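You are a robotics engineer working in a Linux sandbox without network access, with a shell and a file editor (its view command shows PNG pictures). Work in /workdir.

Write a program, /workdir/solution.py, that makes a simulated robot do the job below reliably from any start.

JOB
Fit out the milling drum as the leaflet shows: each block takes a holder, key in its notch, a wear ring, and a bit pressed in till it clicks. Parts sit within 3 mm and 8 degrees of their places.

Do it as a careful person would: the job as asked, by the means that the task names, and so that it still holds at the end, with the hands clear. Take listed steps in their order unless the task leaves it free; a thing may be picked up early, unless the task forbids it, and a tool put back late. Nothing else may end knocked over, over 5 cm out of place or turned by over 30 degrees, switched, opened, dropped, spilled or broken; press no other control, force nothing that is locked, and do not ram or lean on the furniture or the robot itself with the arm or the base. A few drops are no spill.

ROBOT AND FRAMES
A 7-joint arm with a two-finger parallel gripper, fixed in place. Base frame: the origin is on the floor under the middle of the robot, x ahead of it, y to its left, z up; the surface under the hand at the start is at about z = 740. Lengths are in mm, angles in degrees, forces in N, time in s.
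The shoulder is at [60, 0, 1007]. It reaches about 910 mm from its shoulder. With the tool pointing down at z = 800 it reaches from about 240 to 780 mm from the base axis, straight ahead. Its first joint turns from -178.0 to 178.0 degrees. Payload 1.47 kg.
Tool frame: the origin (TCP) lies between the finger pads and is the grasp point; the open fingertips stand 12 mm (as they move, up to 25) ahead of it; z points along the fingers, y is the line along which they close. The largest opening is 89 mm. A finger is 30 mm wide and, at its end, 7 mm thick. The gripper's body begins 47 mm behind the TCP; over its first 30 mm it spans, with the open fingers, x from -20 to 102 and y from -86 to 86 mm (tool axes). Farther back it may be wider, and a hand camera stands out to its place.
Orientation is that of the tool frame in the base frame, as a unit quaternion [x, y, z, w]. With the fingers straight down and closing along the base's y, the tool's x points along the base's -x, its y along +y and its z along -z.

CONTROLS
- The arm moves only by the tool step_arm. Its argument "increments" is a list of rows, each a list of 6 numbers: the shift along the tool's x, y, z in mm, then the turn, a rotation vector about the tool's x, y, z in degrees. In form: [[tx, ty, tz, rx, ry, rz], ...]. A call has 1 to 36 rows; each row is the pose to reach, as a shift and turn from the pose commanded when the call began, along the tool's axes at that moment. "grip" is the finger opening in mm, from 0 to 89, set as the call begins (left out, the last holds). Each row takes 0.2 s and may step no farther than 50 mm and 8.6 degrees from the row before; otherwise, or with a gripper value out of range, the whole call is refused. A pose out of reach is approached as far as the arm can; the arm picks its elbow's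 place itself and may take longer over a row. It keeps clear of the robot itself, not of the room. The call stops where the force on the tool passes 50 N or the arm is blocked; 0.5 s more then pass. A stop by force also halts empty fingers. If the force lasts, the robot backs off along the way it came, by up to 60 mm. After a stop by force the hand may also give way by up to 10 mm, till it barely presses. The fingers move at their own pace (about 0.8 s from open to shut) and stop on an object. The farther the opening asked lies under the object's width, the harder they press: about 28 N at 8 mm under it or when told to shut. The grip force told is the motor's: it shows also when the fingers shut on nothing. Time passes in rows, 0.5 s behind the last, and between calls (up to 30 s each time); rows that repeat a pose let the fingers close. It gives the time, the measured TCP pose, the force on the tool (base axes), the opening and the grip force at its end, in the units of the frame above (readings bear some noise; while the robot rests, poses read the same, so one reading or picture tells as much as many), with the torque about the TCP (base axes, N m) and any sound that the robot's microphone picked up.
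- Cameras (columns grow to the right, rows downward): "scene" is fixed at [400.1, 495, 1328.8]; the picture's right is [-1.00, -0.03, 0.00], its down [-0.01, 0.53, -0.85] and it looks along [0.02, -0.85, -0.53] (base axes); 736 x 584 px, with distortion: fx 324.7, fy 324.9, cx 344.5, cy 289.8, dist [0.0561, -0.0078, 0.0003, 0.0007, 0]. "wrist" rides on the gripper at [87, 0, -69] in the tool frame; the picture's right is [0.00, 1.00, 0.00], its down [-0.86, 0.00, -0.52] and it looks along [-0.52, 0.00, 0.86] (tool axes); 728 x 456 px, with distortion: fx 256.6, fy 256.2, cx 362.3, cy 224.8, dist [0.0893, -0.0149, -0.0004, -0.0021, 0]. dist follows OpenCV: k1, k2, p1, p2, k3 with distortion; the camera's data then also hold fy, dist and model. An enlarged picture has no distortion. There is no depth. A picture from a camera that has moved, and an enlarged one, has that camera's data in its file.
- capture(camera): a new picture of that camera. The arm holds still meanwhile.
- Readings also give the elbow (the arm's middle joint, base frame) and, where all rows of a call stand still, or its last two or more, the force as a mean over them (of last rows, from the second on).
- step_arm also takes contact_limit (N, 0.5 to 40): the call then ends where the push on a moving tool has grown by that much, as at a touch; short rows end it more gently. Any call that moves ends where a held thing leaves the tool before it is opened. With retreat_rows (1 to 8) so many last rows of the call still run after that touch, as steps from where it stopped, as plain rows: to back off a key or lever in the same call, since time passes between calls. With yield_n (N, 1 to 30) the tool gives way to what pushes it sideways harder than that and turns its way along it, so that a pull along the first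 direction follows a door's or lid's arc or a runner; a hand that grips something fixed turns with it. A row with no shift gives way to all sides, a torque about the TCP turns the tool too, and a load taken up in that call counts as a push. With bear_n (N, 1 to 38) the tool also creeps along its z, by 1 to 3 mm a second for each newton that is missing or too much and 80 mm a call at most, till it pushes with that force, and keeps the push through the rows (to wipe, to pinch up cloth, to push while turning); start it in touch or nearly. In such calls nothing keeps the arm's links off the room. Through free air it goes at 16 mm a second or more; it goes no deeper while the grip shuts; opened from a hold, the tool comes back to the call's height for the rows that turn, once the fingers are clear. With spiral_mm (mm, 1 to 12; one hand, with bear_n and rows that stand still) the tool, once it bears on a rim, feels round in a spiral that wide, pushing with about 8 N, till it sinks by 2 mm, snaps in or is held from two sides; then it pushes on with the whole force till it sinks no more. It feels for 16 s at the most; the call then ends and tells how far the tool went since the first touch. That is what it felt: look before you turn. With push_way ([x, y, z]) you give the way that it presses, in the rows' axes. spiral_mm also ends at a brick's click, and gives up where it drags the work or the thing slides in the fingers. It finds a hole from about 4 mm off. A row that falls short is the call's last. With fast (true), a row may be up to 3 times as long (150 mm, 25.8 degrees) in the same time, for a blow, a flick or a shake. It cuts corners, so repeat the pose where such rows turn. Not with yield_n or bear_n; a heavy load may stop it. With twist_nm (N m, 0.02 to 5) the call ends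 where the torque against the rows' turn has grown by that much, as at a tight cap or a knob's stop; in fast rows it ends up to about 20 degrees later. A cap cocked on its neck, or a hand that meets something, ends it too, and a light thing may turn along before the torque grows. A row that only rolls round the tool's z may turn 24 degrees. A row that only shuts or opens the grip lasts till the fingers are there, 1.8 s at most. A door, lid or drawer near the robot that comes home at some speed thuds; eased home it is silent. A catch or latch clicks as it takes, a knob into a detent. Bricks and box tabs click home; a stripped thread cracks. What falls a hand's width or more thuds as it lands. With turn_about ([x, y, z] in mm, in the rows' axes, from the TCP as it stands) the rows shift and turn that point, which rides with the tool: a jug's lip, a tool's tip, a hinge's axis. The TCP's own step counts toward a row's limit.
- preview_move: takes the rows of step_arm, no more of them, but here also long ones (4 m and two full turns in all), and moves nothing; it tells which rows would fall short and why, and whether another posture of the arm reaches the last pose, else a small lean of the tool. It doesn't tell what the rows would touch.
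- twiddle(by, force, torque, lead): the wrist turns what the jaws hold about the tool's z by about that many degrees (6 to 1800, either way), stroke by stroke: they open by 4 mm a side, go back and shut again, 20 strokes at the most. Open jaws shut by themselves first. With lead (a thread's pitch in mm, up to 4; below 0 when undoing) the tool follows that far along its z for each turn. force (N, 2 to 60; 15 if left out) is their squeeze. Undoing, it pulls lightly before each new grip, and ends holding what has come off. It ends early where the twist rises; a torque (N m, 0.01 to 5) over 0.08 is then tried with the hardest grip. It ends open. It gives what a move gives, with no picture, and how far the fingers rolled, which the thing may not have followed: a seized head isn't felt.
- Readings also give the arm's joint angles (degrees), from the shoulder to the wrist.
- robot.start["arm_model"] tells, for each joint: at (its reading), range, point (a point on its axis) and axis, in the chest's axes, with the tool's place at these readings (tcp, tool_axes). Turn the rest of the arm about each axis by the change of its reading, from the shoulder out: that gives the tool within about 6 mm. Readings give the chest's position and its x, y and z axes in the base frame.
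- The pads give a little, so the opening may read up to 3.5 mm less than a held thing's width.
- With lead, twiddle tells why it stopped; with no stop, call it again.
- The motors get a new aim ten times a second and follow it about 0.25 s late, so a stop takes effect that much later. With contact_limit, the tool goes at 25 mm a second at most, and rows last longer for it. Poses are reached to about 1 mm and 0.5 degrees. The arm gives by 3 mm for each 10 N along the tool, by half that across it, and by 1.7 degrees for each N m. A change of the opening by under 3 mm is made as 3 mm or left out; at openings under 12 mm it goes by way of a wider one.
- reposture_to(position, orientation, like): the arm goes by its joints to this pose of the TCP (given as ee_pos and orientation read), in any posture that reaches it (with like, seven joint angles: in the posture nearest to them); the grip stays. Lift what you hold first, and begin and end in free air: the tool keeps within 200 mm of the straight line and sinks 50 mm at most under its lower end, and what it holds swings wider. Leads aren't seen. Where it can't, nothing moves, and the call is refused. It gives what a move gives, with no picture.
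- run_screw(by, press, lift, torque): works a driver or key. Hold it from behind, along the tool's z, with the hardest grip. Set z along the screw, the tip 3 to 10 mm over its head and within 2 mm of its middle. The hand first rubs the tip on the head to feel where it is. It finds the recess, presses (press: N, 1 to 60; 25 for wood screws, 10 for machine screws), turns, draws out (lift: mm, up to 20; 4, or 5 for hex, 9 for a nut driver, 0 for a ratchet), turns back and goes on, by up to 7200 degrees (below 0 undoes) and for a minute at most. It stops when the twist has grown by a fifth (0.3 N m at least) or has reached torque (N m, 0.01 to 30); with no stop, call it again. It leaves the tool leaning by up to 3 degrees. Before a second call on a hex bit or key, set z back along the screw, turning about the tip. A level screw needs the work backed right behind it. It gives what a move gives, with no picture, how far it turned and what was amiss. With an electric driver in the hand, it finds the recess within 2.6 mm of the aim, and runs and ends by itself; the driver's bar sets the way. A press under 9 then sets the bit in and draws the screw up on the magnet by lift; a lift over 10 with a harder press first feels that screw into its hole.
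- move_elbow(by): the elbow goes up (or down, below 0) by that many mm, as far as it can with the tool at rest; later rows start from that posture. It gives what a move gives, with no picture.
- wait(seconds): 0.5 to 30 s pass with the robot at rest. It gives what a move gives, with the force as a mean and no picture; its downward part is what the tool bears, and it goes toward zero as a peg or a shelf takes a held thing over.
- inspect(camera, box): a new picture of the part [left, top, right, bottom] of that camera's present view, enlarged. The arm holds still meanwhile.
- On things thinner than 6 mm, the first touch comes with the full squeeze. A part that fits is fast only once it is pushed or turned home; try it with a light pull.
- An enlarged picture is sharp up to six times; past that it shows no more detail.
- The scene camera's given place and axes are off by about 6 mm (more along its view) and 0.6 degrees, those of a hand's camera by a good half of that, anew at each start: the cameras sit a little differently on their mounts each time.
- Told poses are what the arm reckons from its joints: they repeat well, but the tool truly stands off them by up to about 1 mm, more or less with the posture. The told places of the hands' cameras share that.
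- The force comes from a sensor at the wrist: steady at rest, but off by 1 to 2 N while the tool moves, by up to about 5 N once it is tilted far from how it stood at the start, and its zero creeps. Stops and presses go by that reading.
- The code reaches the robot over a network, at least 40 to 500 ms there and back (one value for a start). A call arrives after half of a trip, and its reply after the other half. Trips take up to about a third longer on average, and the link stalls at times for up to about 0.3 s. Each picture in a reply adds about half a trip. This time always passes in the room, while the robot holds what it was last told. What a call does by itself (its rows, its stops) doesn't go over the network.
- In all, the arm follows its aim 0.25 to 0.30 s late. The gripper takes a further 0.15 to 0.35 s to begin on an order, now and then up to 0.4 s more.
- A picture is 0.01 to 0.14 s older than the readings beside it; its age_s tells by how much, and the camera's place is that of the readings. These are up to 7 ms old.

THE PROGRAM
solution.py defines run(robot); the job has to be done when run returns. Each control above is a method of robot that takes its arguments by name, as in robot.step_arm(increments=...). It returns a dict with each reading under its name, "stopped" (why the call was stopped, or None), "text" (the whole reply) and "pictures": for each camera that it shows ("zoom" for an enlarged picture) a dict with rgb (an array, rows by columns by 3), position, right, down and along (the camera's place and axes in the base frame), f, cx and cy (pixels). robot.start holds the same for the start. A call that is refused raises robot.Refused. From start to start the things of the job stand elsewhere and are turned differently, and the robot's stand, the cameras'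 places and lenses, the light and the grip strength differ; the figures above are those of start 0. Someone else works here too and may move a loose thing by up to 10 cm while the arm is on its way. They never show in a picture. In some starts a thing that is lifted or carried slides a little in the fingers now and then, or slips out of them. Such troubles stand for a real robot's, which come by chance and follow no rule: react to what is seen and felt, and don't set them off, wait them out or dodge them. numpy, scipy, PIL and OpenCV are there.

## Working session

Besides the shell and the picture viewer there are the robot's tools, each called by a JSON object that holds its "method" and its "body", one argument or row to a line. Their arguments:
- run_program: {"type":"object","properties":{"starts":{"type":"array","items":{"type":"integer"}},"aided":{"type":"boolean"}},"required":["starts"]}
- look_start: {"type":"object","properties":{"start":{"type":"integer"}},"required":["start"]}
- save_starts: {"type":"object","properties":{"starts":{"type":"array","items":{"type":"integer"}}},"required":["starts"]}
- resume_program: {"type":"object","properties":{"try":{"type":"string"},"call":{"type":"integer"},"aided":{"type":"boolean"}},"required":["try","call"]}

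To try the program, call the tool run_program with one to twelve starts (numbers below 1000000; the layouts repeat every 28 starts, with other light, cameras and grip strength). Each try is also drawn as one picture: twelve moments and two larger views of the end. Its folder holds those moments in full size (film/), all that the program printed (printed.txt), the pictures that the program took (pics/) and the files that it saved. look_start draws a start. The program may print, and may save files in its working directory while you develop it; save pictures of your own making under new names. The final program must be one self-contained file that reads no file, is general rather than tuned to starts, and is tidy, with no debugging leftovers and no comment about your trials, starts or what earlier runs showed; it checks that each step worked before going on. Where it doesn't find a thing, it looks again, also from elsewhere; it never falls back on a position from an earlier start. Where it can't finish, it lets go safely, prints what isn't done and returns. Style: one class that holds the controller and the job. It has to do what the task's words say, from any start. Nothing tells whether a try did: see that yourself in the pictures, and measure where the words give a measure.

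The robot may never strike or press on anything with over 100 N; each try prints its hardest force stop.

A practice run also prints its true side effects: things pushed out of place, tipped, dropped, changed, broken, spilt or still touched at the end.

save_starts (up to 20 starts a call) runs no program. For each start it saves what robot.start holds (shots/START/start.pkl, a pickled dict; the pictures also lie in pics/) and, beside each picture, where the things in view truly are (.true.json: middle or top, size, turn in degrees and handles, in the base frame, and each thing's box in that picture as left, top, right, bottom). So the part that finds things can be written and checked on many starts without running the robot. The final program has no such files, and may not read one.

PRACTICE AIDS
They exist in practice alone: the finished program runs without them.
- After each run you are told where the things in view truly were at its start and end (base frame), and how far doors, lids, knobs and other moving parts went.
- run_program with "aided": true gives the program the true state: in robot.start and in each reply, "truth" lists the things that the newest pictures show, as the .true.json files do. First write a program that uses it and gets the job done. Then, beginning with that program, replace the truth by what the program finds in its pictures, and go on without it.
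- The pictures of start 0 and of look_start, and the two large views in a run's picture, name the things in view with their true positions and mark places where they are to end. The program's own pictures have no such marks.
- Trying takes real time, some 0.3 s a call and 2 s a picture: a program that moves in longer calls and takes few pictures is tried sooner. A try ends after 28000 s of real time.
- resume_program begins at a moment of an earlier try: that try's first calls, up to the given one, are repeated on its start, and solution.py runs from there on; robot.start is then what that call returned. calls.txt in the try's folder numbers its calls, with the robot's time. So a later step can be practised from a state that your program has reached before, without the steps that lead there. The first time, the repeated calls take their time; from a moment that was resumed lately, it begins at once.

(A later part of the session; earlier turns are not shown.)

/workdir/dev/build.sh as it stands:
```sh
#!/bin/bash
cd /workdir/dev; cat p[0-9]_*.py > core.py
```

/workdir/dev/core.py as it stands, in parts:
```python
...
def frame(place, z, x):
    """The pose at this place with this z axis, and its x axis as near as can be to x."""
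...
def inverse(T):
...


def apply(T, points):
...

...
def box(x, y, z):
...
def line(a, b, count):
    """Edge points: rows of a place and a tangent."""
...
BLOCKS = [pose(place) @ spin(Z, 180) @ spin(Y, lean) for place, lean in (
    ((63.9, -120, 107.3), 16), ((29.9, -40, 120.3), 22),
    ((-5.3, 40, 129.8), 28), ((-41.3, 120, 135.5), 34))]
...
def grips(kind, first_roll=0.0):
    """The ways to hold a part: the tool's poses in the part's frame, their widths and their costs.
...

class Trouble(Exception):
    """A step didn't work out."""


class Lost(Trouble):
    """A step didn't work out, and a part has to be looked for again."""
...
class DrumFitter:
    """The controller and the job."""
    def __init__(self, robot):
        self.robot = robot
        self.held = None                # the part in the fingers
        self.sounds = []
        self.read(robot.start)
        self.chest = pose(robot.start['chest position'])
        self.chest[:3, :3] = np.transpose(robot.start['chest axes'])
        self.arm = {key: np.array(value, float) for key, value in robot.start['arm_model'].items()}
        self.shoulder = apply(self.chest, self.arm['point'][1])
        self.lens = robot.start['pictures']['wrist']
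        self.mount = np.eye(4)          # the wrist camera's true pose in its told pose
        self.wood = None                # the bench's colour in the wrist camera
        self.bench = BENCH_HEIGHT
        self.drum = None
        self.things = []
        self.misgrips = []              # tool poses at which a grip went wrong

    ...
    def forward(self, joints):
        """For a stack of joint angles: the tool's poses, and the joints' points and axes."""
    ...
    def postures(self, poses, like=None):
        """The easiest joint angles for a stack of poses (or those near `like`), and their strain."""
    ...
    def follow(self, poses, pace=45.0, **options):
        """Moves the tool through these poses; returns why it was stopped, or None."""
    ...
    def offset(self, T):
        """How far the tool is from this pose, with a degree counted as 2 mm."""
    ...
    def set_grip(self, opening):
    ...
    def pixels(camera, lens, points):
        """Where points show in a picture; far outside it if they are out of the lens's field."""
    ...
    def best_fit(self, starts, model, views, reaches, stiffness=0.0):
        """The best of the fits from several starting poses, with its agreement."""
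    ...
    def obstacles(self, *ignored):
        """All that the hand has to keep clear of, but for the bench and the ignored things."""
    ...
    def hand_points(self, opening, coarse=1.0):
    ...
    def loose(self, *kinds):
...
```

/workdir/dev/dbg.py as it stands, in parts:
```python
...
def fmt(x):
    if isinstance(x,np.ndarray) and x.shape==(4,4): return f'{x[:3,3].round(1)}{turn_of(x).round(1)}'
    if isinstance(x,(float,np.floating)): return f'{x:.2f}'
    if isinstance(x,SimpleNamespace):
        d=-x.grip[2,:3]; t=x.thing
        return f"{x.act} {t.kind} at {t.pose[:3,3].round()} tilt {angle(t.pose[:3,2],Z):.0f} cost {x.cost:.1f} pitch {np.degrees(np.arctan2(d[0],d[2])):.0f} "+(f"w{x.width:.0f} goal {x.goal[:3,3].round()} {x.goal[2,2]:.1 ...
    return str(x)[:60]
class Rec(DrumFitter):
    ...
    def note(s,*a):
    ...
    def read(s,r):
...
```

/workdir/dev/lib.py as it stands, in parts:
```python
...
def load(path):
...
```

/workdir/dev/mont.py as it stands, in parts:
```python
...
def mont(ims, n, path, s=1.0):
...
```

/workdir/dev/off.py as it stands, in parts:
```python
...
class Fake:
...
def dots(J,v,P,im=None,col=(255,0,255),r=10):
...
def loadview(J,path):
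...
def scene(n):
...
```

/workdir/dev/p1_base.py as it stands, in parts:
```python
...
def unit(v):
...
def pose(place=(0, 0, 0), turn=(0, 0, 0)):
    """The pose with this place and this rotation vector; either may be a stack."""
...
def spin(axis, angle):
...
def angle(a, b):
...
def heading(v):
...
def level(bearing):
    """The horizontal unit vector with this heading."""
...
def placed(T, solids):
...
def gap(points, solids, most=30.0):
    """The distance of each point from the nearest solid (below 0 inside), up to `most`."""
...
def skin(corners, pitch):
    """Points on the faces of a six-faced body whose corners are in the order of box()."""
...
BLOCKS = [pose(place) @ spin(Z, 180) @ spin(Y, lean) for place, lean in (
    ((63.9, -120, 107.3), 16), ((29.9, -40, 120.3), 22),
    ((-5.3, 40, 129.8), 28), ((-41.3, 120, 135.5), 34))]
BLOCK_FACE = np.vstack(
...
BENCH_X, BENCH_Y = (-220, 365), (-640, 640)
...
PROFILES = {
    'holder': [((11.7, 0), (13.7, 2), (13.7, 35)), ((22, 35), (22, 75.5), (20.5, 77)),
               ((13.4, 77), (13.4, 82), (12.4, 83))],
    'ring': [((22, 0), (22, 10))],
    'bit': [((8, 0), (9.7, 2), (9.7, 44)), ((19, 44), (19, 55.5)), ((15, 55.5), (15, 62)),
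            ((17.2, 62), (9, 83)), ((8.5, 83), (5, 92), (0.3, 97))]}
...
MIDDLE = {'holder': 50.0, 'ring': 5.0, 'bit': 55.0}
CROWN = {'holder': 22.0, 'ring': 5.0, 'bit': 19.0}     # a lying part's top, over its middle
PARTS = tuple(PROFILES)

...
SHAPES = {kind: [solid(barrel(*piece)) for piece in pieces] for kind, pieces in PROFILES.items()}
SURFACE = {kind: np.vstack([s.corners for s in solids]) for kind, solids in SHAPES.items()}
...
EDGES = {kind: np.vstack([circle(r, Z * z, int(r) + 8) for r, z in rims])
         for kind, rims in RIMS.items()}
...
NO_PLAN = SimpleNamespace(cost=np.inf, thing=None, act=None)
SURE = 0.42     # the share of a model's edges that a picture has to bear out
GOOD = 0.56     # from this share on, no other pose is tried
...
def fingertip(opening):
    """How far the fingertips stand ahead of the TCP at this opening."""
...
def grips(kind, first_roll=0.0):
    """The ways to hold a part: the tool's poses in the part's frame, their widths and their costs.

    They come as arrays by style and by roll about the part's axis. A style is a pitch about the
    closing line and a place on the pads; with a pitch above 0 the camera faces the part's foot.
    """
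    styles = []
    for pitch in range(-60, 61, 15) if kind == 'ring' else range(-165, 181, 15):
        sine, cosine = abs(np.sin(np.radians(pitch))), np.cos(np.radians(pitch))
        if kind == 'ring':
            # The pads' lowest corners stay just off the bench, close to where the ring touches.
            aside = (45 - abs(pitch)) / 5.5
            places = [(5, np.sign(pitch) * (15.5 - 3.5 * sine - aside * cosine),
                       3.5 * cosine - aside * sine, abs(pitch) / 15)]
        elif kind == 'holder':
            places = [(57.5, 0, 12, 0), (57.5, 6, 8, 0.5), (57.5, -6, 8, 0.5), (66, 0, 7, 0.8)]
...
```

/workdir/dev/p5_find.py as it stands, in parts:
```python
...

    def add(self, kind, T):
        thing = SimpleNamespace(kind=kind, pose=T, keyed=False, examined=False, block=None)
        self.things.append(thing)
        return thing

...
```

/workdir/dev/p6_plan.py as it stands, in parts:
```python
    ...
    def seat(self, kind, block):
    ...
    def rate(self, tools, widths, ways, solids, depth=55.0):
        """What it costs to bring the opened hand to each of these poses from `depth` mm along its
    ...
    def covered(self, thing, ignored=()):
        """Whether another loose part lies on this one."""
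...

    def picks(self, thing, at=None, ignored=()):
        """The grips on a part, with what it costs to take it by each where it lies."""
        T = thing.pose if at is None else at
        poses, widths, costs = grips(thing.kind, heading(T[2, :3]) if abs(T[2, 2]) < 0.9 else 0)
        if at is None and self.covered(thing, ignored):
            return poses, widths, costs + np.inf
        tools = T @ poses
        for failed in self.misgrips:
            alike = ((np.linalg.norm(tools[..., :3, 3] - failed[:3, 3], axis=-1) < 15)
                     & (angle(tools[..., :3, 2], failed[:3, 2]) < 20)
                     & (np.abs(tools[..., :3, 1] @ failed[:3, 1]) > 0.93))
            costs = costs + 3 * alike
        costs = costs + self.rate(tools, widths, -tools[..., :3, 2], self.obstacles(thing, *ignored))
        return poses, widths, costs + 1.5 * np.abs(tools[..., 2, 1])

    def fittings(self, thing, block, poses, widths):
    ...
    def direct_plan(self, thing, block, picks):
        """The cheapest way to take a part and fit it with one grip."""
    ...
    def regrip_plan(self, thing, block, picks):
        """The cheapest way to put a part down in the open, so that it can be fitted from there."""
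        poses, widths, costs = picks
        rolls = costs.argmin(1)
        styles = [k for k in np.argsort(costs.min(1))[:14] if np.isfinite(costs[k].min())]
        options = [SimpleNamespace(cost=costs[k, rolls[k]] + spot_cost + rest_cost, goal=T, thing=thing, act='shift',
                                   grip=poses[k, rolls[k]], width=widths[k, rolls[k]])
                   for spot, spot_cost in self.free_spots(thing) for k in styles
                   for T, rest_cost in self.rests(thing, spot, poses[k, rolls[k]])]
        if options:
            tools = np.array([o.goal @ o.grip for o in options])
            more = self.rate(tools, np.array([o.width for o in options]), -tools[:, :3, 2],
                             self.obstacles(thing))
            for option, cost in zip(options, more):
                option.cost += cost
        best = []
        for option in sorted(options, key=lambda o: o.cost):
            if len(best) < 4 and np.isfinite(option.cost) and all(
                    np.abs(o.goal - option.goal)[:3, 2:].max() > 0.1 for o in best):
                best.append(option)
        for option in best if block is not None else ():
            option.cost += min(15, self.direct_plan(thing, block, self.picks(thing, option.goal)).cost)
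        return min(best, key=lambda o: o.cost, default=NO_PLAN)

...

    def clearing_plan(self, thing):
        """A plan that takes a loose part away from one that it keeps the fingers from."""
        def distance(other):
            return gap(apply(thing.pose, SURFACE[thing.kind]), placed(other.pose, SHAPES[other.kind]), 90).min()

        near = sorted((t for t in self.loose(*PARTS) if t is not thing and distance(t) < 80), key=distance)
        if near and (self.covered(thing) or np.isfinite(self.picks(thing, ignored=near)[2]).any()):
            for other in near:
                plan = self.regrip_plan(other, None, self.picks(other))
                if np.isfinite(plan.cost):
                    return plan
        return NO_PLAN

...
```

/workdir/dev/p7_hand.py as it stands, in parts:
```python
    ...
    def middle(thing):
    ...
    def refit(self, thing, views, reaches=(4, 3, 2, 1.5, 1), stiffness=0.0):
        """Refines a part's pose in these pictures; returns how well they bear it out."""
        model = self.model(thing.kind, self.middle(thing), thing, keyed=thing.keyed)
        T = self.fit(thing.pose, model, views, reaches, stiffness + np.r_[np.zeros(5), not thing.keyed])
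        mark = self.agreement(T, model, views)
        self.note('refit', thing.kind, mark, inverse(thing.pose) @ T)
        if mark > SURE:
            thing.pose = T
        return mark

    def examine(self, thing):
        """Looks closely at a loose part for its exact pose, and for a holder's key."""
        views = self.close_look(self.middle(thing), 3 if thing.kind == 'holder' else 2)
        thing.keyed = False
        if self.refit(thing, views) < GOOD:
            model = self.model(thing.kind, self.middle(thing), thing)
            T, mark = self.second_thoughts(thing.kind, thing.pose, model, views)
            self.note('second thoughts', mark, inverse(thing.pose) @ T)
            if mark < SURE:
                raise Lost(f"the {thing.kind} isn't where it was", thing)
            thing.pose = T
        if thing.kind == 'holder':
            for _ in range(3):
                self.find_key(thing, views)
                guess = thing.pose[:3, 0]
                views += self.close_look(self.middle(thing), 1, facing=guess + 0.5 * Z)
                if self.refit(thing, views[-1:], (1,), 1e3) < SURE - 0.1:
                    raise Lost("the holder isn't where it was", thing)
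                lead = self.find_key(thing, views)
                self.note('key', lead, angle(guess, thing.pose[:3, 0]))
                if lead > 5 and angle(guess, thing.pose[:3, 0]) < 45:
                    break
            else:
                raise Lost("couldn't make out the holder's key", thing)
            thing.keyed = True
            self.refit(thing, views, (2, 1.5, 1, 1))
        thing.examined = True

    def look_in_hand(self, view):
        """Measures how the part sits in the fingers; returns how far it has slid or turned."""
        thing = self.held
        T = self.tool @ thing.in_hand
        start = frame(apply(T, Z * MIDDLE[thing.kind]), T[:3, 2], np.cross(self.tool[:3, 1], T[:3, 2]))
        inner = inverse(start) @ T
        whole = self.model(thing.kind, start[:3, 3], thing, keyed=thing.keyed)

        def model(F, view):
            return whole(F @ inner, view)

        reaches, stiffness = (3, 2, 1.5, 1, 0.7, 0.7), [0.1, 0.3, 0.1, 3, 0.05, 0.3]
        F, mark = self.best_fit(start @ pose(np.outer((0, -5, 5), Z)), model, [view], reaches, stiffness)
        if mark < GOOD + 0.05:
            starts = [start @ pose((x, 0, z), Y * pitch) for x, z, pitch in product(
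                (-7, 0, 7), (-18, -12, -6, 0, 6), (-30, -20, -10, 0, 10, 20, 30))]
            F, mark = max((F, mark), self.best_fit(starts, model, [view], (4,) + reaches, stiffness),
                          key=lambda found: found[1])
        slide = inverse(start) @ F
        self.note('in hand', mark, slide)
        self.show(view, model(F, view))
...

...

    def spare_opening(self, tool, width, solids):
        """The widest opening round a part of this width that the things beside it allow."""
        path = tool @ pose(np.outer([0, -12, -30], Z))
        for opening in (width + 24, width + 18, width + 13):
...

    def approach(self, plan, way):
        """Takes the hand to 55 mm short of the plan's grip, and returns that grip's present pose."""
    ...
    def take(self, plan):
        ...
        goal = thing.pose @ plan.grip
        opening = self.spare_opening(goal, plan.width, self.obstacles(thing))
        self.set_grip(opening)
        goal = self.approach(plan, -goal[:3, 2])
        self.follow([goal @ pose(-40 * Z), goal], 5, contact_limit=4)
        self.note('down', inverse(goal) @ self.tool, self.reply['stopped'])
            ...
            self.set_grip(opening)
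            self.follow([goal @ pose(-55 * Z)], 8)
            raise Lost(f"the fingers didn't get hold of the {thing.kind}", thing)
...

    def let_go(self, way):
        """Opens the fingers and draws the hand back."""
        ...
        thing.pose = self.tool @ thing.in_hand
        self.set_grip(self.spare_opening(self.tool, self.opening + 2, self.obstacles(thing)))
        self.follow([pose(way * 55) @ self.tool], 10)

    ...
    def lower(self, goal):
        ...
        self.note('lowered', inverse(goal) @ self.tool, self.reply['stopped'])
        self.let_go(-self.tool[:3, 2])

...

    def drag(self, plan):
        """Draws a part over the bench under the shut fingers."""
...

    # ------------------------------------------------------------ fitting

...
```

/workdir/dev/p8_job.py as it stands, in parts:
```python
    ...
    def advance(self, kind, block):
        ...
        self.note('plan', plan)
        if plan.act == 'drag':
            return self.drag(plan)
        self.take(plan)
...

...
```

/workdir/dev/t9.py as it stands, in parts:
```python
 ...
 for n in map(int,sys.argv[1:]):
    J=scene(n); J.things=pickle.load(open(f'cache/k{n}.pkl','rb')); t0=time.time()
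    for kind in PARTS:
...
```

View /workdir/view/a.png

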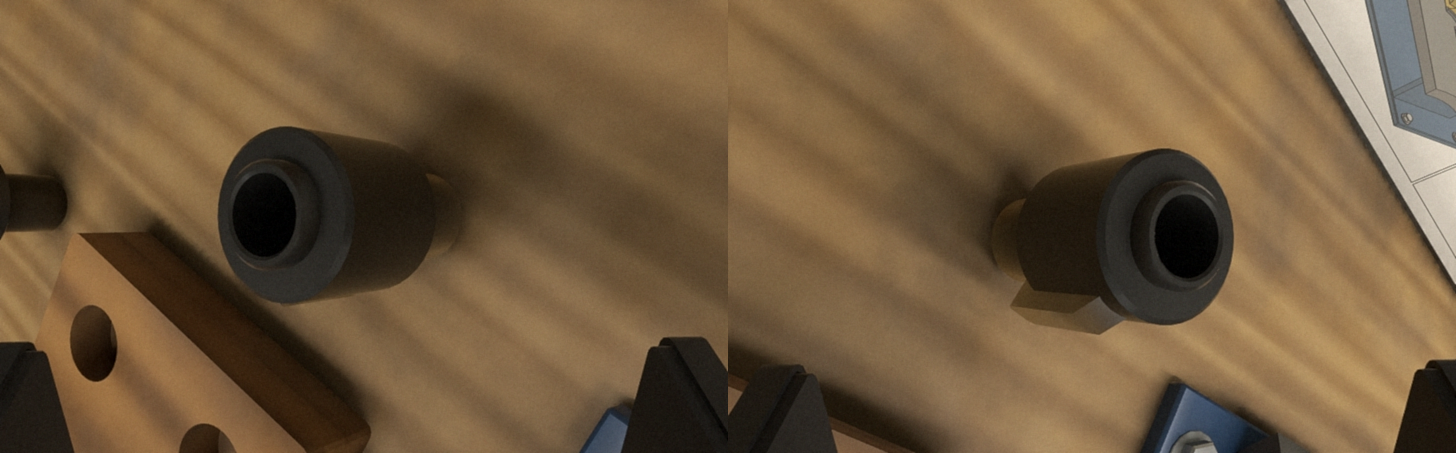

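```bash
cd /workdir/dev; cat > t12.py <<'E'
from off import *
C=[]
for f in glob.glob('/workdir/runs/0[12][0-9]_start*/v*.pkl'):
    d=pickle.load(open(f,'rb'))
    if d['drum'] is None or not d['on_hand']: continue
    p=d['pic']; e=apply(inverse(d['drum']),p['position']); cam=frame(p['position'],p['along'],p['right'])
    u=DrumFitter.pixels(cam,p,apply(d['drum'],[[100,-120,30]]))[0]
    if 60<u[0]<660 and 60<u[1]<400 and e[0]>150: C.append((np.linalg.norm(e-[100,-120,30])/p['f']*100-0.2*e[0],f,e))
C.sort(key=lambda c:c[0]); ims=[]
for c in C[:4]:
    print(c); J=DrumFitter(Fake(0)); d=pickle.load(open(c[1],'rb')); J.mount=d['mount']; J.drum=d['drum']; v=loadview(J,c[1])
    P=[]
    for B in BLOCKS[:2]:
        K=apply(J.drum@B,box((-29,29),(-28,28),(-90,0)))
        P+=[line(K[i],K[j],12)[:,:3] for i in range(8) for j in range(i) if bin(i^j).count('1')==1]
    ims.append(dots(J,v,np.vstack(P),r=14))
mont(ims,2,'/workdir/view/a.png')
E
python3 t12.py
```

```text
(np.float64(13.876032725112971), '/workdir/runs/020_start11/v020.pkl', array([182.18, 311.3 , 164.33]))
(np.float64(74.07381468810414), '/workdir/runs/013_start12/v015.pkl', array([ 171.04, -229.55,  490.12]))
(np.float64(75.18674136900424), '/workdir/runs/013_start15/v014.pkl', array([170.33,   1.17, 489.84]))
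(np.float64(75.30382356233572), '/workdir/runs/013_start12/v014.pkl', array([170.03,   1.26, 490.12]))
```

View /workdir/view/a.png

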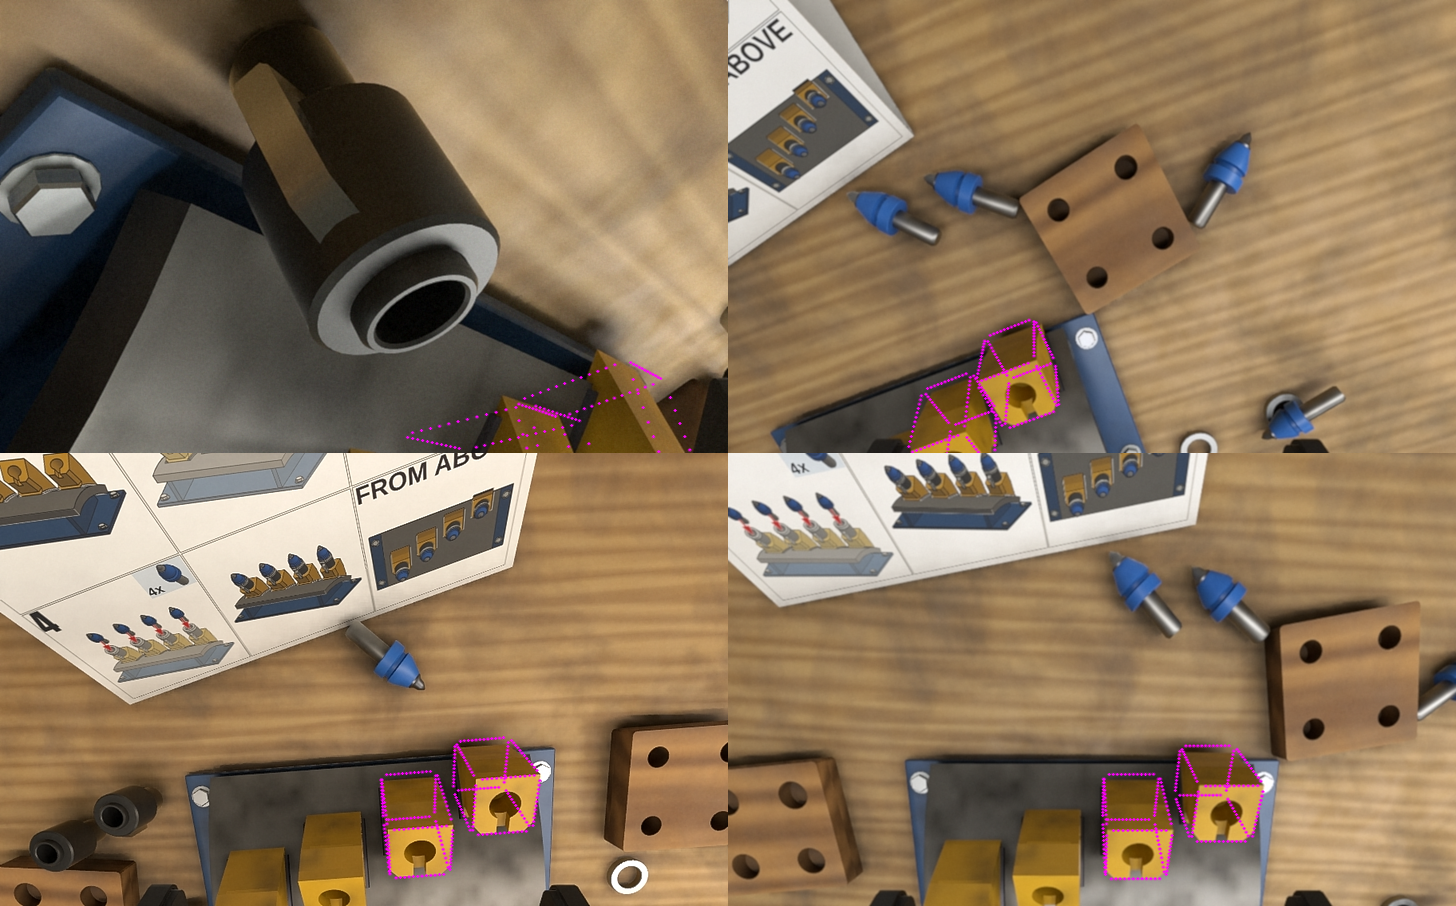

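```bash
cd /workdir/dev; python3 - <<'E'
import re
s=open('p6_plan.py').read()
i=s.index('    def clearing_plan'); 
s=s[:i]+'''    def pushes(self, thing):
        """The ways to shove a ring or a lying part: poses of the shut fingers, with directions."""
        T, tip = thing.pose, pose(-Z * fingertip(0))
        if self.covered(thing) or (abs(T[2, 2]) < 0.8) == (thing.kind == 'ring'):
            return []
        if thing.kind == 'ring':
            # A corner of the fingertips dips 6 mm into the hole.
            leans = np.array([-50, -35, -20, 20, 35, 50])[:, None]
            corners = (pose(self.middle(thing) - Z) @ spin(Z, np.arange(0, 360, 20))
                       @ pose(6 / np.tan(np.radians(2 * leans))[..., None] * X))
            tools = corners @ spin(Y, 180 + leans) @ pose(15.5 * np.sign(leans)[..., None] * X) @ tip
            return [(tools.reshape(-1, 4, 4), level(np.arange(0, 360, 20)))]
        radius, shank = PROFILES[thing.kind][0][-1]
        length, axis = PROFILES[thing.kind][-1][-1][1], unit(T[:3, 2] * (1, 1, 0))
        turns = pose(turn=box((-15, 0, 15), (-25, 0, 25), [0]))
        found = []
        for along, up, way in ((shank - 13, radius + 2.5, axis), (-13, -6, axis), (length + 13, -8, -axis)):
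            tools = [frame(apply(T, Z * along) + Z * up, -Z, np.cross(side, way)) @ turns @ tip
                     for side in (Z, -Z)]
            found.append((np.concatenate(tools), level(heading(way) + np.array([-20, 0, 20]))))
        return found

    def shove_plan(self, thing):
        """The cheapest way to shove a part out of a tight spot."""
        T, solids = thing.pose, self.obstacles(thing)
        body = apply(T, np.vstack([SURFACE[thing.kind], EDGES[thing.kind][:, :3]]))
        best = NO_PLAN
        for tools, ways in self.pushes(thing):
            first = (self.rate(tools, 0, Z, solids if thing.kind == 'ring' else self.obstacles())
                     + self.mishaps(tools) + angle(tools[:, :3, 2], -Z) / 30)
            tools, first = tools[np.isfinite(first)], first[np.isfinite(first)]
            for way, length in product(ways, (25, 45)) if len(tools) else ():
                room = gap(body + np.linspace(0, length, 8)[:, None, None] * way, solids, 40).min(1)
                end = pose(way * length) @ T
                if (room.min() < min(room[0], 0) - 1.5
                        or apply(inverse(self.drum) @ end, Z * MIDDLE[thing.kind])[0] < BENCH_X[0] + 45):
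                    continue
                costs = first + length / 45 - room[-1] / 20 + sum(
                    self.rate(pose(way * (length + 5) * t) @ tools, 0, Z, solids) / 2 for t in (0.5, 1))
                if costs.min() < best.cost:
                    cost = costs.min() + min(12, self.picks(thing, end)[2].min())
                    if cost < best.cost:
                        best = SimpleNamespace(cost=cost, thing=thing, act='shove', way=way, length=length,
                                               grip=inverse(T) @ tools[costs.argmin()])
        return best

    def clearing_plan(self, thing):
        """A plan that takes a loose part away from one that it keeps the fingers from."""
        def distance(other):
            return gap(apply(thing.pose, SURFACE[thing.kind]), placed(other.pose, SHAPES[other.kind]), 90).min()

        near = sorted((t for t in self.loose(*PARTS) if t is not thing and distance(t) < 80), key=distance)
        for other in near:
            if self.covered(thing) or np.isfinite(self.picks(thing, ignored=[other])[2]).any():
                plan = self.regrip_plan(other, None, self.picks(other))
                return plan if plan.cost < np.inf else self.shove_plan(other)
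        return NO_PLAN

    def choose(self, kind, block):
        """The next thing to do so that this block gets a part of this kind."""
        parts = sorted(self.loose(kind), key=lambda t: (
            not t.examined, np.linalg.norm(t.pose[:3, 3] - self.seat(kind, block)[:3, 3])))
        picks, plans = [], []
        for thing in parts:
            picks.append(self.picks(thing))
            plans.append(self.direct_plan(thing, block, picks[-1]))
            if plans[-1].cost < 2.5 + thing.examined:
                return plans[-1]
        if cheapest(plans).cost > 7:
            plans += [self.regrip_plan(thing, block, p) for thing, p in zip(parts, picks)]
        if cheapest(plans).cost == np.inf:
            plans = [planner(thing) for planner in (self.shove_plan, self.clearing_plan) for thing in parts]
        if cheapest(plans).cost == np.inf:
            raise Lost(f'found no way to take a {kind}', parts[0])
        return cheapest(plans)
'''
s=s.replace('''        for failed in self.misgrips:
            alike = ((np.linalg.norm(tools[..., :3, 3] - failed[:3, 3], axis=-1) < 15)
                     & (angle(tools[..., :3, 2], failed[:3, 2]) < 20)
                     & (np.abs(tools[..., :3, 1] @ failed[:3, 1]) > 0.93))
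            costs = costs + 3 * alike
        costs = costs + self.rate(tools, widths, -tools[..., :3, 2], self.obstacles(thing, *ignored))
        return poses, widths, costs + 1.5 * np.abs(tools[..., 2, 1])
''','''        costs = costs + self.rate(tools, widths, -tools[..., :3, 2], self.obstacles(thing, *ignored))
        return poses, widths, costs + self.mishaps(tools) + 1.5 * np.abs(tools[..., 2, 1])
''')
s=s.replace('''    def picks(self''','''    def mishaps(self, tools):
        """A cost for each tool pose that is like one at which a grip went wrong."""
        return sum(3 * ((np.linalg.norm(tools[..., :3, 3] - failed[:3, 3], axis=-1) < 15)
                        & (angle(tools[..., :3, 2], failed[:3, 2]) < 20)
                        & (np.abs(tools[..., :3, 1] @ failed[:3, 1]) > 0.93))
                   for failed in self.misgrips)

    def picks(self''')
open('p6_plan.py','w').write(s)
s=open('p1_base.py').read()
s=s.replace('''class Trouble(''','''def cheapest(plans):
    """The plan to prefer: a cheap one, that fits the part at once, of a part already looked at."""
    return min((plan for plan in plans if plan.cost < np.inf), default=NO_PLAN,
               key=lambda plan: plan.cost + 2 * (plan.act == 'shift') - 2 * plan.thing.examined)


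class Trouble(''',1)
s=s.replace('''CROWN = {'holder': 22.0, 'ring': 5.0, 'bit': 19.0}     # a lying part's top, over its middle
''','')
open('p1_base.py','w').write(s)
s=open('p7_hand.py').read()
i=s.index('    def drag('); j=s.index('    # ------------------------------------------------------------ fitting')
s=s[:i]+'''    def shove(self, plan):
        """Pushes a part over the bench with the shut fingers."""
        thing = plan.thing
        self.set_grip(0)
        goal = self.approach(plan, Z)
        self.follow([pose(Z * 35) @ goal, goal], 4, contact_limit=3)
        self.note('down', inverse(goal) @ self.tool, self.reply['stopped'])
        if self.offset(goal) < 2.5:
            self.follow([pose(plan.way * (plan.length + 5)) @ goal], 3, contact_limit=7)
            self.note('shoved', (self.tool - goal)[:3, 3].round(), self.reply['force'], self.reply['stopped'])
        gone = (self.tool - goal)[:3, 3] @ plan.way - 5
        if gone < 10:
            self.misgrips.append(goal)
        thing.pose, thing.examined = pose(plan.way * max(gone, 0)) @ thing.pose, False
        back = pose(plan.way * -2.5 * (gone > 0)) @ self.tool
        self.follow([back, pose(Z * 55) @ back], 8)

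'''+s[j:]
s=s.replace('''        if mark < GOOD + 0.05:
            starts = [start @ pose((x, 0, z), Y * pitch) for x, z, pitch in product(
                (-7, 0, 7), (-18, -12, -6, 0, 6), (-30, -20, -10, 0, 10, 20, 30))]
            F, mark = max((F, mark), self.best_fit(starts, model, [view], (4,) + reaches, stiffness),
                          key=lambda found: found[1])
''','''        for pitches in (np.arange(-30, 31, 10), np.outer(np.arange(40, 131, 10), (1, -1)).ravel()):
            if mark < GOOD + 0.05:
                starts = [pose(self.tool[:3, :3] @ (x, 0, z)) @ start @ spin(Y, pitch)
                          for x, z, pitch in product((-12, -6, 0, 6, 12), (-6, 0, 6, 12, 18), pitches)]
                F, mark = max((F, mark), self.best_fit(starts, model, [view], (4,) + reaches, stiffness),
                              key=lambda found: found[1])
''')
s=s.replace('''        if mark < SURE:
            raise Trouble(f"couldn't make out the {thing.kind} in the fingers")''','''        if mark < SURE + 0.08:
            raise Trouble(f"couldn't make out the {thing.kind} in the fingers")''')
open('p7_hand.py','w').write(s)
s=open('p8_job.py').read()
s=s.replace("""        if plan.act == 'drag':
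            return self.drag(plan)""","""        if plan.act == 'shove':
            return self.shove(plan)""")
open('p8_job.py','w').write(s)
s=open('dbg.py').read()
s=s.replace("""if x.act!='drag' else f"{x.shift.round()}")""","""if x.act!='shove' else f"{(x.way*x.length).round()}")""")
open('dbg.py','w').write(s)
E
./build.sh; cat > t13.py <<'E'
from off import *
from dbg import fmt
for a in sys.argv[1:]:
    n,k,i=a.split(','); n=int(n); i=int(i); kind=dict(r='ring',b='bit',h='holder')[k]
    J=scene(n); J.things=pickle.load(open(f'cache/k{n}.pkl','rb'))
    for t in J.things: t.examined=False
    for kk in PARTS[:PARTS.index(kind)]:
        for b,t in enumerate(J.loose(kk)): t.pose=J.seat(kk,b); t.block=b
    t=J.loose(kind)[i]
    for b,o in enumerate([o for o in J.loose(kind) if o is not t]): o.pose=J.seat(kind,b); o.block=b
    t0=time.time()
    for f in (J.shove_plan,J.clearing_plan):
        p=f(t); print(a,f.__name__,fmt(p) if p.thing else None, round(time.time()-t0,1))
        if p.act=='shove': print('    after',J.picks(p.thing,pose(p.way*p.length)@p.thing.pose)[2].min(), 'drum way',(p.way@J.drum[:3,:3]).round(2),'tool z',((p.thing.pose@p.grip)[:3,2]@J.drum[:3,:3]).round(2))
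E
python3 t13.py 0,b,0 9,b,1 9,r,3 27,r,3 15,r,3 15,r,0 3,r,0 13,r,3
```

```text
0,b,0 shove_plan None 0.2
0,b,0 clearing_plan None 0.2
9,b,1 shove_plan shove bit at [ 361. -495.  759.] tilt 90 cost 5.7 pitch 13 [25. -3. -0.] 1.4
    after 3.618482883700298 drum way [ 0.8  0.6 -0. ] tool z [ 0.12  0.47 -0.87]
9,b,1 clearing_plan None 2.0
9,r,3 shove_plan None 0.1
9,r,3 clearing_plan None 0.1
27,r,3 shove_plan None 0.2
27,r,3 clearing_plan None 0.4
15,r,3 shove_plan shove ring at [ 635. -494.  739.] tilt 0 cost 12.8 pitch -20 [25.  0.  0.] 3.3
    after inf drum way [ 1. -0. -0.] tool z [ 0.26 -0.22 -0.94]
15,r,3 clearing_plan None 3.5
15,r,0 shove_plan shove ring at [ 480. -350.  739.] tilt 0 cost 1.0 pitch 20 [-19.  16.   0.] 23.3
    after 1.384608751716825 drum way [-0.77  0.64  0.  ] tool z [-0.06  0.34 -0.94]
15,r,0 clearing_plan None 23.6
3,r,0 shove_plan shove ring at [ 639. -382.  739.] tilt 0 cost 11.7 pitch 20 [-23.   9.   0.] 13.0
    after inf drum way [-0.94  0.35 -0.  ] tool z [ 0.32  0.12 -0.94]
3,r,0 clearing_plan None 13.2
13,r,3 shove_plan shove ring at [803. 214. 740.] tilt 1 cost 2.3 pitch -21 [-19.  16.   0.] 4.4
    after 1.6008476561156282 drum way [-0.09  1.    0.  ] tool z [ 0.34 -0.03 -0.94]
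13,r,3 clearing_plan shift bit at [795. 127. 759.] tilt 89 cost 5.3 pitch 120 w38 goal [628.   7. 759.] 0.0 5.2
```

```bash
cd /workdir/dev; cat > t14.py <<'E'
from off import *
for a in sys.argv[1:]:
    n,k,i=a.split(','); n=int(n); i=int(i); kind=dict(r='ring',b='bit',h='holder')[k]
    J=scene(n); J.things=pickle.load(open(f'cache/k{n}.pkl','rb'))
    for kk in PARTS[:PARTS.index(kind)]:
        for b,t in enumerate(J.loose(kk)): t.pose=J.seat(kk,b); t.block=b
    t=J.loose(kind)[i]
    for b,o in enumerate([o for o in J.loose(kind) if o is not t]): o.pose=J.seat(kind,b); o.block=b
    print(a,apply(inverse(J.drum),J.middle(t)),'shoulder',apply(inverse(J.drum),J.shoulder),'r',np.linalg.norm((J.middle(t)-J.shoulder)[:2]), J.bench-t.pose[2,3])
    S=J.obstacles(t)
    for tools,ways in J.pushes(t):
        st=J.postures(tools)[1]; P=J.hand_points(8); w=apply(tools,P); m=np.where(P[:,2]<-35,6.,0)
        room=(gap(w,S if kind=='ring' else J.obstacles(),16)-m).min(1); ab=(w[...,2]-J.bench-m).min(1)
        print('  n',len(tools),'reach',np.isfinite(st).sum(),'room',(room>.5).sum(),'above',(ab>.9).sum(),'both',(np.isfinite(st)&(room>.5)).sum(),'rate',np.isfinite(J.rate(tools,0,Z,S)).sum(), 'best room of reachable',room[np.isfinite(st)].max(initial=-99).round(1))
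        body=apply(t.pose,np.vstack([SURFACE[kind],EDGES[kind][:,:3]]))
        print('  ',[(int(heading(w@J.drum[:3,:3])),round(float(gap(body+np.linspace(0,25,8)[:,None,None]*w,S,40).min()),1)) for w in ways][:18:2 if kind=='ring' else 1], gap(body,S).min())
E
python3 t14.py 0,b,0 9,r,3 27,r,3 15,r,3 3,r,0
```

```text
0,b,0 [  68.62 -282.13   17.35] shoulder [-448.74  -55.95  265.97] r 564.6484835734209 -16.49450758980106
  n 18 reach 18 room 0 above 18 both 0 rate 0 best room of reachable -2.9
   [(163, 0.2), (-176, 0.2), (-156, -6.1)] 0.2047788770189527
  n 18 reach 16 room 0 above 10 both 0 rate 0 best room of reachable -7.0
   [(163, 0.2), (-176, 0.2), (-156, -6.1)] 0.2047788770189527
  n 18 reach 18 room 5 above 10 both 5 rate 9 best room of reachable 1.7
   [(-16, -15.9), (3, -7.5), (23, -3.4)] 0.2047788770189527
9,r,3 [ 121.64 -165.98    3.98] shoulder [-548.77 -104.08  266.67] r 673.2534632928708 1.0265910127764073
  n 108 reach 64 room 9 above 90 both 3 rate 0 best room of reachable 2.3
   [(44, 1.1), (84, 1.1), (124, -1.0), (164, -1.1), (-155, -1.1), (-115, -1.0), (-75, 1.1), (-35, 1.1), (4, 1.1)] 1.1155276951906217
27,r,3 [-126.21 -122.79    4.45] shoulder [-380.31 -148.19  266.62] r 255.3633249889882 0.5522881928396828
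  n 108 reach 79 room 16 above 90 both 2 rate 0 best room of reachable 5.5
   [(0, -0.7), (39, -0.7), (79, -5.4), (119, -5.7), (159, 3.5), (-160, 5.7), (-120, 5.7), (-80, 1.4), (-40, -0.7)] 5.675127292894274
15,r,3 [  93.3  -443.73    2.87] shoulder [-480.82   51.2   266.15] r 758.0153868107901 2.1237553469240993
  n 108 reach 39 room 67 above 90 both 22 rate 22 best room of reachable 6.8
   [(0, 3.5), (39, 3.5), (79, -3.7), (119, -0.7), (159, 0.4), (-160, 0.0), (-120, -0.0), (-80, 1.0), (-40, 3.5)] 3.492057294581855
3,r,0 [  47.39 -482.08    3.21] shoulder [-530.44  -98.46  266.35] r 693.5714529827109 1.8056330001512606
  n 108 reach 59 room 90 above 90 both 44 rate 38 best room of reachable 10.0
   [(0, 40.0), (39, 40.0), (79, 35.1), (119, 38.1), (159, 40.0), (-160, 40.0), (-120, 40.0), (-80, 40.0), (-40, 40.0)] 30.0
```

```bash
cd /workdir/dev; python3 - <<'E'
s=open('p6_plan.py').read()
i=s.index('    def pushes('); j=s.index('    def clearing_plan')
s=s[:i]+'''    def hooks(self, ring):
        """The poses in which a corner of the shut fingers dips 6 mm into a ring's hole."""
        turns = np.array([spin(level(bearing), tilt) @ spin(Z, roll) @ spin(Y, 180) for tilt, bearing, roll
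                          in product((18, 28, 40), range(0, 360, 30), range(0, 360, 30))])
        tips = apply(turns, skin(box((-15.5, 15.5), (-7.5, 7.5), fingertip(0) - np.array([12, 0])), 1.5))
        lowest = tips[..., 2].min(1, keepdims=True)
        dipped = np.where((tips[..., 2] < lowest + 6)[..., None], tips[..., :2], np.nan)
        centre = (np.nanmin(dipped, 1) + np.nanmax(dipped, 1)) / 2
        fits = np.nanmax(np.linalg.norm(dipped - centre[:, None], axis=2), 1) < 12.5
        return (pose(self.middle(ring) - Z - np.c_[centre, lowest]) @ turns)[fits]

    def pushes(self, thing):
        """The ways to shove a ring or a lying part: poses of the shut fingers, with directions."""
        T = thing.pose
        if self.covered(thing) or (abs(T[2, 2]) < 0.8) == (thing.kind == 'ring'):
            return []
        if thing.kind == 'ring':
            return [(self.hooks(thing), level(np.arange(0, 360, 20)))]
        radius, shank = PROFILES[thing.kind][0][-1]
        length, axis = PROFILES[thing.kind][-1][-1][1], unit(T[:3, 2] * (1, 1, 0))
        leans = pose(turn=box((-15, 0, 15), (-20, 0, 20), [0])) @ pose(-Z * fingertip(0))
        found = []
        for along, up, way in ((shank, radius + 2.5, axis), (0, -6, axis), (length, -8, -axis)):
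            spot, side = apply(T, Z * along) + Z * up, np.cross(Z, way)
            tools = [frame(spot - back * way + aside * side, -Z, x) @ leans for aside in (-5, 0, 5)
                     for back, x in ((13, side), (13, -side), (19, way), (19, -way))]
            found.append((np.concatenate(tools), level(heading(way) + np.array([-15, 0, 15]))))
        return found

    def shove_plan(self, thing):
        """The cheapest way to shove a part out of a tight spot."""
        T, solids = thing.pose, self.obstacles(thing)
        body = apply(T, np.vstack([SURFACE[thing.kind], EDGES[thing.kind][:, :3]]))
        best = NO_PLAN
        for tools, ways in self.pushes(thing):
            first = (self.rate(tools, 0, Z, solids if thing.kind == 'ring' else self.obstacles())
                     + self.mishaps(tools) + angle(tools[:, :3, 2], -Z) / 30)
            few = [k for k in np.argsort(first)[:10] if first[k] < np.inf]
            for way, length in product(ways, (25, 45)) if few else ():
                room = gap(body + np.linspace(0, length, 8)[:, None, None] * way, solids, 40).min(1)
                end = pose(way * length) @ T
                edge = apply(inverse(self.drum) @ end, Z * MIDDLE[thing.kind])[0] - BENCH_X[0]
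                if room.min() < min(room[0], 0) - 1.5 or edge < 45:
                    continue
                path = pose(np.outer((length / 2, length + 5), way))[:, None] @ tools[few]
                costs = first[few] + length / 45 - room[-1] / 20 + self.rate(path, 0, Z, solids).mean(0)
                if costs.min() < best.cost:
                    cost = costs.min() + min(12, self.picks(thing, end)[2].min())
                    if cost < best.cost:
                        best = SimpleNamespace(cost=cost, thing=thing, act='shove', way=way, length=length,
                                               grip=inverse(T) @ tools[few][costs.argmin()])
        return best

'''+s[j:]
open('p6_plan.py','w').write(s)
s=open('p1_base.py').read()
s=s.replace('''    ((63.9, -120, 107.3), 16), ((29.9, -40, 120.3), 22),
    ((-5.3, 40, 129.8), 28), ((-41.3, 120, 135.5), 34))]''','''    ((63.9, -120, 108.1), 16), ((29.9, -40, 121.1), 22),
    ((-5.3, 40, 130.6), 28), ((-41.3, 120, 136.3), 34))]''')
open('p1_base.py','w').write(s)
s=open('p5_find.py').read()
s=s.replace('''    def add(self, kind, T):
        thing = SimpleNamespace(kind=kind, pose=T,''','''    def settled(self, kind, T):
        """The pose, raised as far as needed for the thing not to sink into the bench."""
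        lowest = min(apply(T, s.corners)[:, 2].min() for s in SHAPES[kind])
        return pose(Z * max(0, self.bench - lowest)) @ T

    def add(self, kind, T):
        thing = SimpleNamespace(kind=kind, pose=self.settled(kind, T),''')
open('p5_find.py','w').write(s)
s=open('p7_hand.py').read()
s=s.replace('''        if mark > SURE:
            thing.pose = T
        return mark''','''        if mark > SURE:
            thing.pose = self.settled(thing.kind, T)
        return mark''')
s=s.replace('''                raise Lost(f"the {thing.kind} isn't where it was", thing)
            thing.pose = T
''','''                raise Lost(f"the {thing.kind} isn't where it was", thing)
            thing.pose = self.settled(thing.kind, T)
''')
open('p7_hand.py','w').write(s)
for f in('t13.py','t14.py'):
    s=open(f).read()
    s=s.replace("'rb'))\n","'rb')); J.drum=pose(-0.8*Z)@J.drum; J.bench-=0.8\n    for t in J.things: t.pose=J.settled(t.kind,t.pose)\n",1)
    s=s.replace("    t0=time.time()\n","    t0=time.time(); print(a,'pick',J.picks(t)[2].min())\n")
    open(f,'w').write(s)
E
./build.sh; python3 t13.py 0,b,0 9,b,1 9,r,3 27,r,3 15,r,3 15,r,0 3,r,0 13,r,3
```

```text
0,b,0 pick inf
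0,b,0 shove_plan shove bit at [ 309. -561.  758.] tilt 89 cost 2.6 pitch -0 [-14.  21.   0.] 4.9
    after 1.2177325617063777 drum way [-0.98  0.2   0.  ] tool z [-0.  0. -1.]
0,b,0 clearing_plan None 5.6
9,b,1 pick inf
9,b,1 shove_plan shove bit at [ 361. -495.  759.] tilt 90 cost 1.8 pitch 90 [-18.  17.   0.] 14.0
    after 1.2177325862196884 drum way [-1.   -0.04 -0.  ] tool z [ 0. -0. -1.]
9,b,1 clearing_plan None 15.0
9,r,3 pick inf
9,r,3 shove_plan shove ring at [ 493. -515.  740.] tilt 0 cost 2.7 pitch -36 [ -8. -44.   0.] 3.8
    after 0.5519814694260715 drum way [ 0.57 -0.82  0.  ] tool z [ 0.17  0.62 -0.77]
9,r,3 clearing_plan None 4.1
27,r,3 pick inf
27,r,3 shove_plan None 0.7
27,r,3 clearing_plan None 0.9
15,r,3 pick 3.2353799764389457
15,r,3 shove_plan shove ring at [ 635. -494.  740.] tilt 0 cost 3.0 pitch -18 [23.  9.  0.] 3.4
    after 1.8519591395474848 drum way [ 0.94  0.34 -0.  ] tool z [ 0.27 -0.15 -0.95]
15,r,3 clearing_plan shift bit at [ 616. -511.  758.] tilt 89 cost 4.7 pitch 75 w38 goal [ 504. -615.  759.] 0.0 5.2
15,r,0 pick 0.22038115516471785
15,r,0 shove_plan shove ring at [ 480. -350.  740.] tilt 0 cost -0.2 pitch 18 [-19. -16.   0.] 10.5
    after 0.21794189425298874 drum way [-0.77 -0.64 -0.  ] tool z [-0.27  0.15 -0.95]
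15,r,0 clearing_plan None 11.2
3,r,0 pick 0.21854075333214779
3,r,0 shove_plan shove ring at [ 639. -382.  740.] tilt 0 cost -0.2 pitch -18 [-19. -16.   0.] 8.8
    after 0.21853993597218294 drum way [-0.77 -0.64  0.  ] tool z [ 0.27 -0.16 -0.95]
3,r,0 clearing_plan None 9.2
13,r,3 pick inf
13,r,3 shove_plan shove ring at [803. 214. 740.] tilt 1 cost 2.4 pitch -19 [-19.  16.   0.] 4.2
    after 1.6008476561156282 drum way [-0.09  1.    0.  ] tool z [ 0.3  -0.08 -0.95]
13,r,3 clearing_plan shift bit at [795. 127. 759.] tilt 89 cost 5.3 pitch 120 w38 goal [628.   7. 758.] 0.0 5.1
```

```bash
cd /workdir/dev; cat > t15.py <<'E'
from off import *
n=27; kind='ring'
J=scene(n); J.things=pickle.load(open(f'cache/k{n}.pkl','rb')); J.drum=pose(-0.8*Z)@J.drum; J.bench-=0.8
for t in J.things: t.pose=J.settled(t.kind,t.pose)
for b,t in enumerate(J.loose('holder')): t.pose=J.seat('holder',b); t.block=b
t=J.loose(kind)[3]; bit=J.loose('bit')[0]
print(apply(inverse(J.drum),J.middle(bit)), J.arm['range'].tolist())
P,W,C=grips('ring'); tools=t.pose@P; S=J.obstacles(t,bit); pts=J.hand_points(52); m=np.where(pts[:,2]<-35,6.,0)
for k in range(len(P)):
    q,st=J.postures(tools[k]); room=(gap(apply(tools[k],pts),S,16)-m).min(1); r=J.rate(tools[k],W[k],-tools[k,:,:3,2],S)
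    print(k*15-60,'room ok',np.flatnonzero(room>.5),'reach',np.flatnonzero((room>.5)&np.isfinite(st)),'rate',np.flatnonzero(np.isfinite(r)))
    for i in np.flatnonzero((room>.5)&np.isfinite(st))[:2]:
        el,wr=J.forward(q[i:i+1])[1][0,[3,5]]; print('     ',q[i].round(),st[i].round(1),'wrist',apply(inverse(J.drum),wr).round(),'elbow',apply(inverse(J.drum),el).round(),J.postures(pose(-55*tools[k,i,:3,2])@tools[k,i:i+1],q[i])[1])
print('bit pick',J.picks(bit)[2].min())
E
python3 t15.py
```

```text
[-124.23  -75.68   20.91] [[-175.0, 175.0], [-116.0, 118.0], [-175.0, 175.0], [-3.0, 181.0], [-175.0, 175.0], [-95.0, 178.0], [-175.0, 175.0]]
-60 room ok [10 11 12 13 14] reach [] rate []
-45 room ok [10 11 12 13 14 15] reach [] rate []
-30 room ok [11 12 13] reach [12] rate []
      [-137.   24.  119.  175. -141.   16.  119.] 4.3 wrist [-221. -192.  261.] elbow [-419. -247.  546.] [inf]
-15 room ok [12] reach [12] rate []
      [-136.   22.  117.  175.  -86.   14.   65.] 3.3 wrist [-220. -194.  257.] elbow [-411. -242.  548.] [inf]
0 room ok [] reach [] rate []
15 room ok [0] reach [0] rate []
      [-136.   22.  117.  175.  -86.   14. -115.] 3.3 wrist [-220. -194.  257.] elbow [-411. -242.  548.] [inf]
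30 room ok [ 0  1 23] reach [0] rate []
      [-137.   24.  119.  175. -141.   16.  -61.] 4.3 wrist [-221. -192.  261.] elbow [-419. -247.  546.] [inf]
45 room ok [ 0  1  2 22 23] reach [] rate []
60 room ok [ 0  1  2 22 23] reach [] rate []
bit pick 4.68979220525893
```

```bash
cd /workdir/dev; python3 - <<'E'
s=open('p1_base.py').read()
s=s.replace("for pitch in range(-60, 61, 15) if kind == 'ring' else range(-165, 181, 15):","for pitch in [-8, 8, *range(-60, 61, 15)] if kind == 'ring' else range(-165, 181, 15):")
s=s.replace('''def cheapest(''','''def way_out(tools):
    """The most upward way along which the fingers slide off a part, for a tool pose or a stack."""
    closing = tools[..., :3, 1]
    return unit(Z - closing * closing[..., 2:])


def cheapest(''',1)
open('p1_base.py','w').write(s)
s=open('p6_plan.py').read()
s=s.replace("self.rate(tools, widths, -tools[..., :3, 2], self.obstacles(thing, *ignored))","self.rate(tools, widths, way_out(tools), self.obstacles(thing, *ignored))")
s=s.replace("np.array([o.width for o in options]), -tools[:, :3, 2],","np.array([o.width for o in options]), way_out(tools),")
open('p6_plan.py','w').write(s)
s=open('p7_hand.py').read()
s=s.replace('''    def spare_opening(self, tool, width, solids):
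        """The widest opening round a part of this width that the things beside it allow."""
        path = tool @ pose(np.outer([0, -12, -30], Z))''','''    def spare_opening(self, tool, way, width, solids):
        """The widest opening round a part of this width that the things beside it allow."""
        path = pose(np.outer([0, 12, 30], way)) @ tool''')
s=s.replace('''        opening = self.spare_opening(goal, plan.width, self.obstacles(thing))
        self.set_grip(opening)
        goal = self.approach(plan, -goal[:3, 2])
        self.follow([goal @ pose(-40 * Z), goal], 5, contact_limit=4)''','''        way = way_out(goal)
        opening = self.spare_opening(goal, way, plan.width, self.obstacles(thing))
        self.set_grip(opening)
        goal = self.approach(plan, way)
        self.follow([pose(40 * way) @ goal, goal], 5, contact_limit=4)''')
s=s.replace("self.follow([goal @ pose(-55 * Z)], 8)","self.follow([pose(55 * way) @ goal], 8)")
s=s.replace("self.spare_opening(self.tool, self.opening + 2,","self.spare_opening(self.tool, way, self.opening + 2,")
s=s.replace("self.let_go(-self.tool[:3, 2])","self.let_go(way_out(self.tool))")
open('p7_hand.py','w').write(s)
E
./build.sh; python3 t13.py 27,r,3; sed -i 's/pose(-55\*tools\[k,i,:3,2\])/pose(55*Z)/; s/-tools\[k,:,:3,2\]/way_out(tools[k])/' t15.py; python3 t15.py | head -12
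```

```text
[-124.23  -75.68   20.91] [[-175.0, 175.0], [-116.0, 118.0], [-175.0, 175.0], [-3.0, 181.0], [-175.0, 175.0], [-95.0, 178.0], [-175.0, 175.0]]Traceback (most recent call last):
  File "/workdir/dev/t13.py", line 12, in <module>
    t0=time.time(); print(a,'pick',J.picks(t)[2].min())
                                   ~~~~~~~^^^
  File "/workdir/dev/core.py", line 1193, in picks
    costs = costs + self.rate(tools, widths, way_out(tools), self.obstacles(thing, *ignored))
                                             ^^^^^^^
NameError: name 'way_out' is not defined
Traceback (most recent call last):
  File "/workdir/dev/t15.py", line 10, in <module>
    q,st=J.postures(tools[k]); room=(gap(apply(tools[k],pts),S,16)-m).min(1); r=J.rate(tools[k],W[k],way_out(tools[k]),S)
                                                                                                     ^^^^^^^
NameError: name 'way_out' is not defined
```

```bash
cd /workdir/dev; tail -3 p1_base.py | cat -A | cut -c1-80; head -3 p2_arm.py | cat -A; cat >> p1_base.py <<'E'


def way_out(tools):
    """The most upward way along which the fingers slide off a part, for a tool pose or a stack."""
    closing = tools[..., :3, 1]
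    return unit(Z - closing * closing[..., 2:])


def cheapest(plans):
    """The plan to prefer: a cheap one, that fits the part at once, of a part already looked at."""
    return min((plan for plan in plans if plan.cost < np.inf), default=NO_PLAN,
               key=lambda plan: plan.cost + 2 * (plan.act == 'shift') - 2 * plan.thing.examined)
E
./build.sh; python3 t13.py 27,r,3;  python3 t15.py | head -12
```

```text
                                         reach - fingertip(widths)), -1)$
    poses = pose(height[..., None] * Z) @ spin(Z, rolls) @ spin(Y, 180 - pitch) 
    return poses, widths, cost + np.abs(pitch) / 90 + np.minimum(bulge, 1.0)$
$
$
class Trouble(Exception):$
27,r,3 pick inf
27,r,3 shove_plan None 0.8
27,r,3 clearing_plan None 1.1
[-124.23  -75.68   20.91] [[-175.0, 175.0], [-116.0, 118.0], [-175.0, 175.0], [-3.0, 181.0], [-175.0, 175.0], [-95.0, 178.0], [-175.0, 175.0]]
-60 room ok [] reach [] rate []
-45 room ok [] reach [] rate []
-30 room ok [10 11 12 13 14] reach [] rate []
-15 room ok [10 11 12 13 14 15] reach [] rate []
0 room ok [11 12 13] reach [12] rate []
      [-137.   24.  119.  175. -141.   16.  119.] 4.3 wrist [-221. -192.  261.] elbow [-419. -247.  546.] [inf]
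15 room ok [12] reach [12] rate []
      [-136.   22.  117.  175.  -86.   14.   65.] 3.3 wrist [-220. -194.  257.] elbow [-411. -242.  548.] [inf]
30 room ok [] reach [] rate []
45 room ok [0] reach [0] rate []
      [-136.   22.  117.  175.  -86.   14. -115.] 3.3 wrist [-220. -194.  257.] elbow [-411. -242.  548.] [inf]
```

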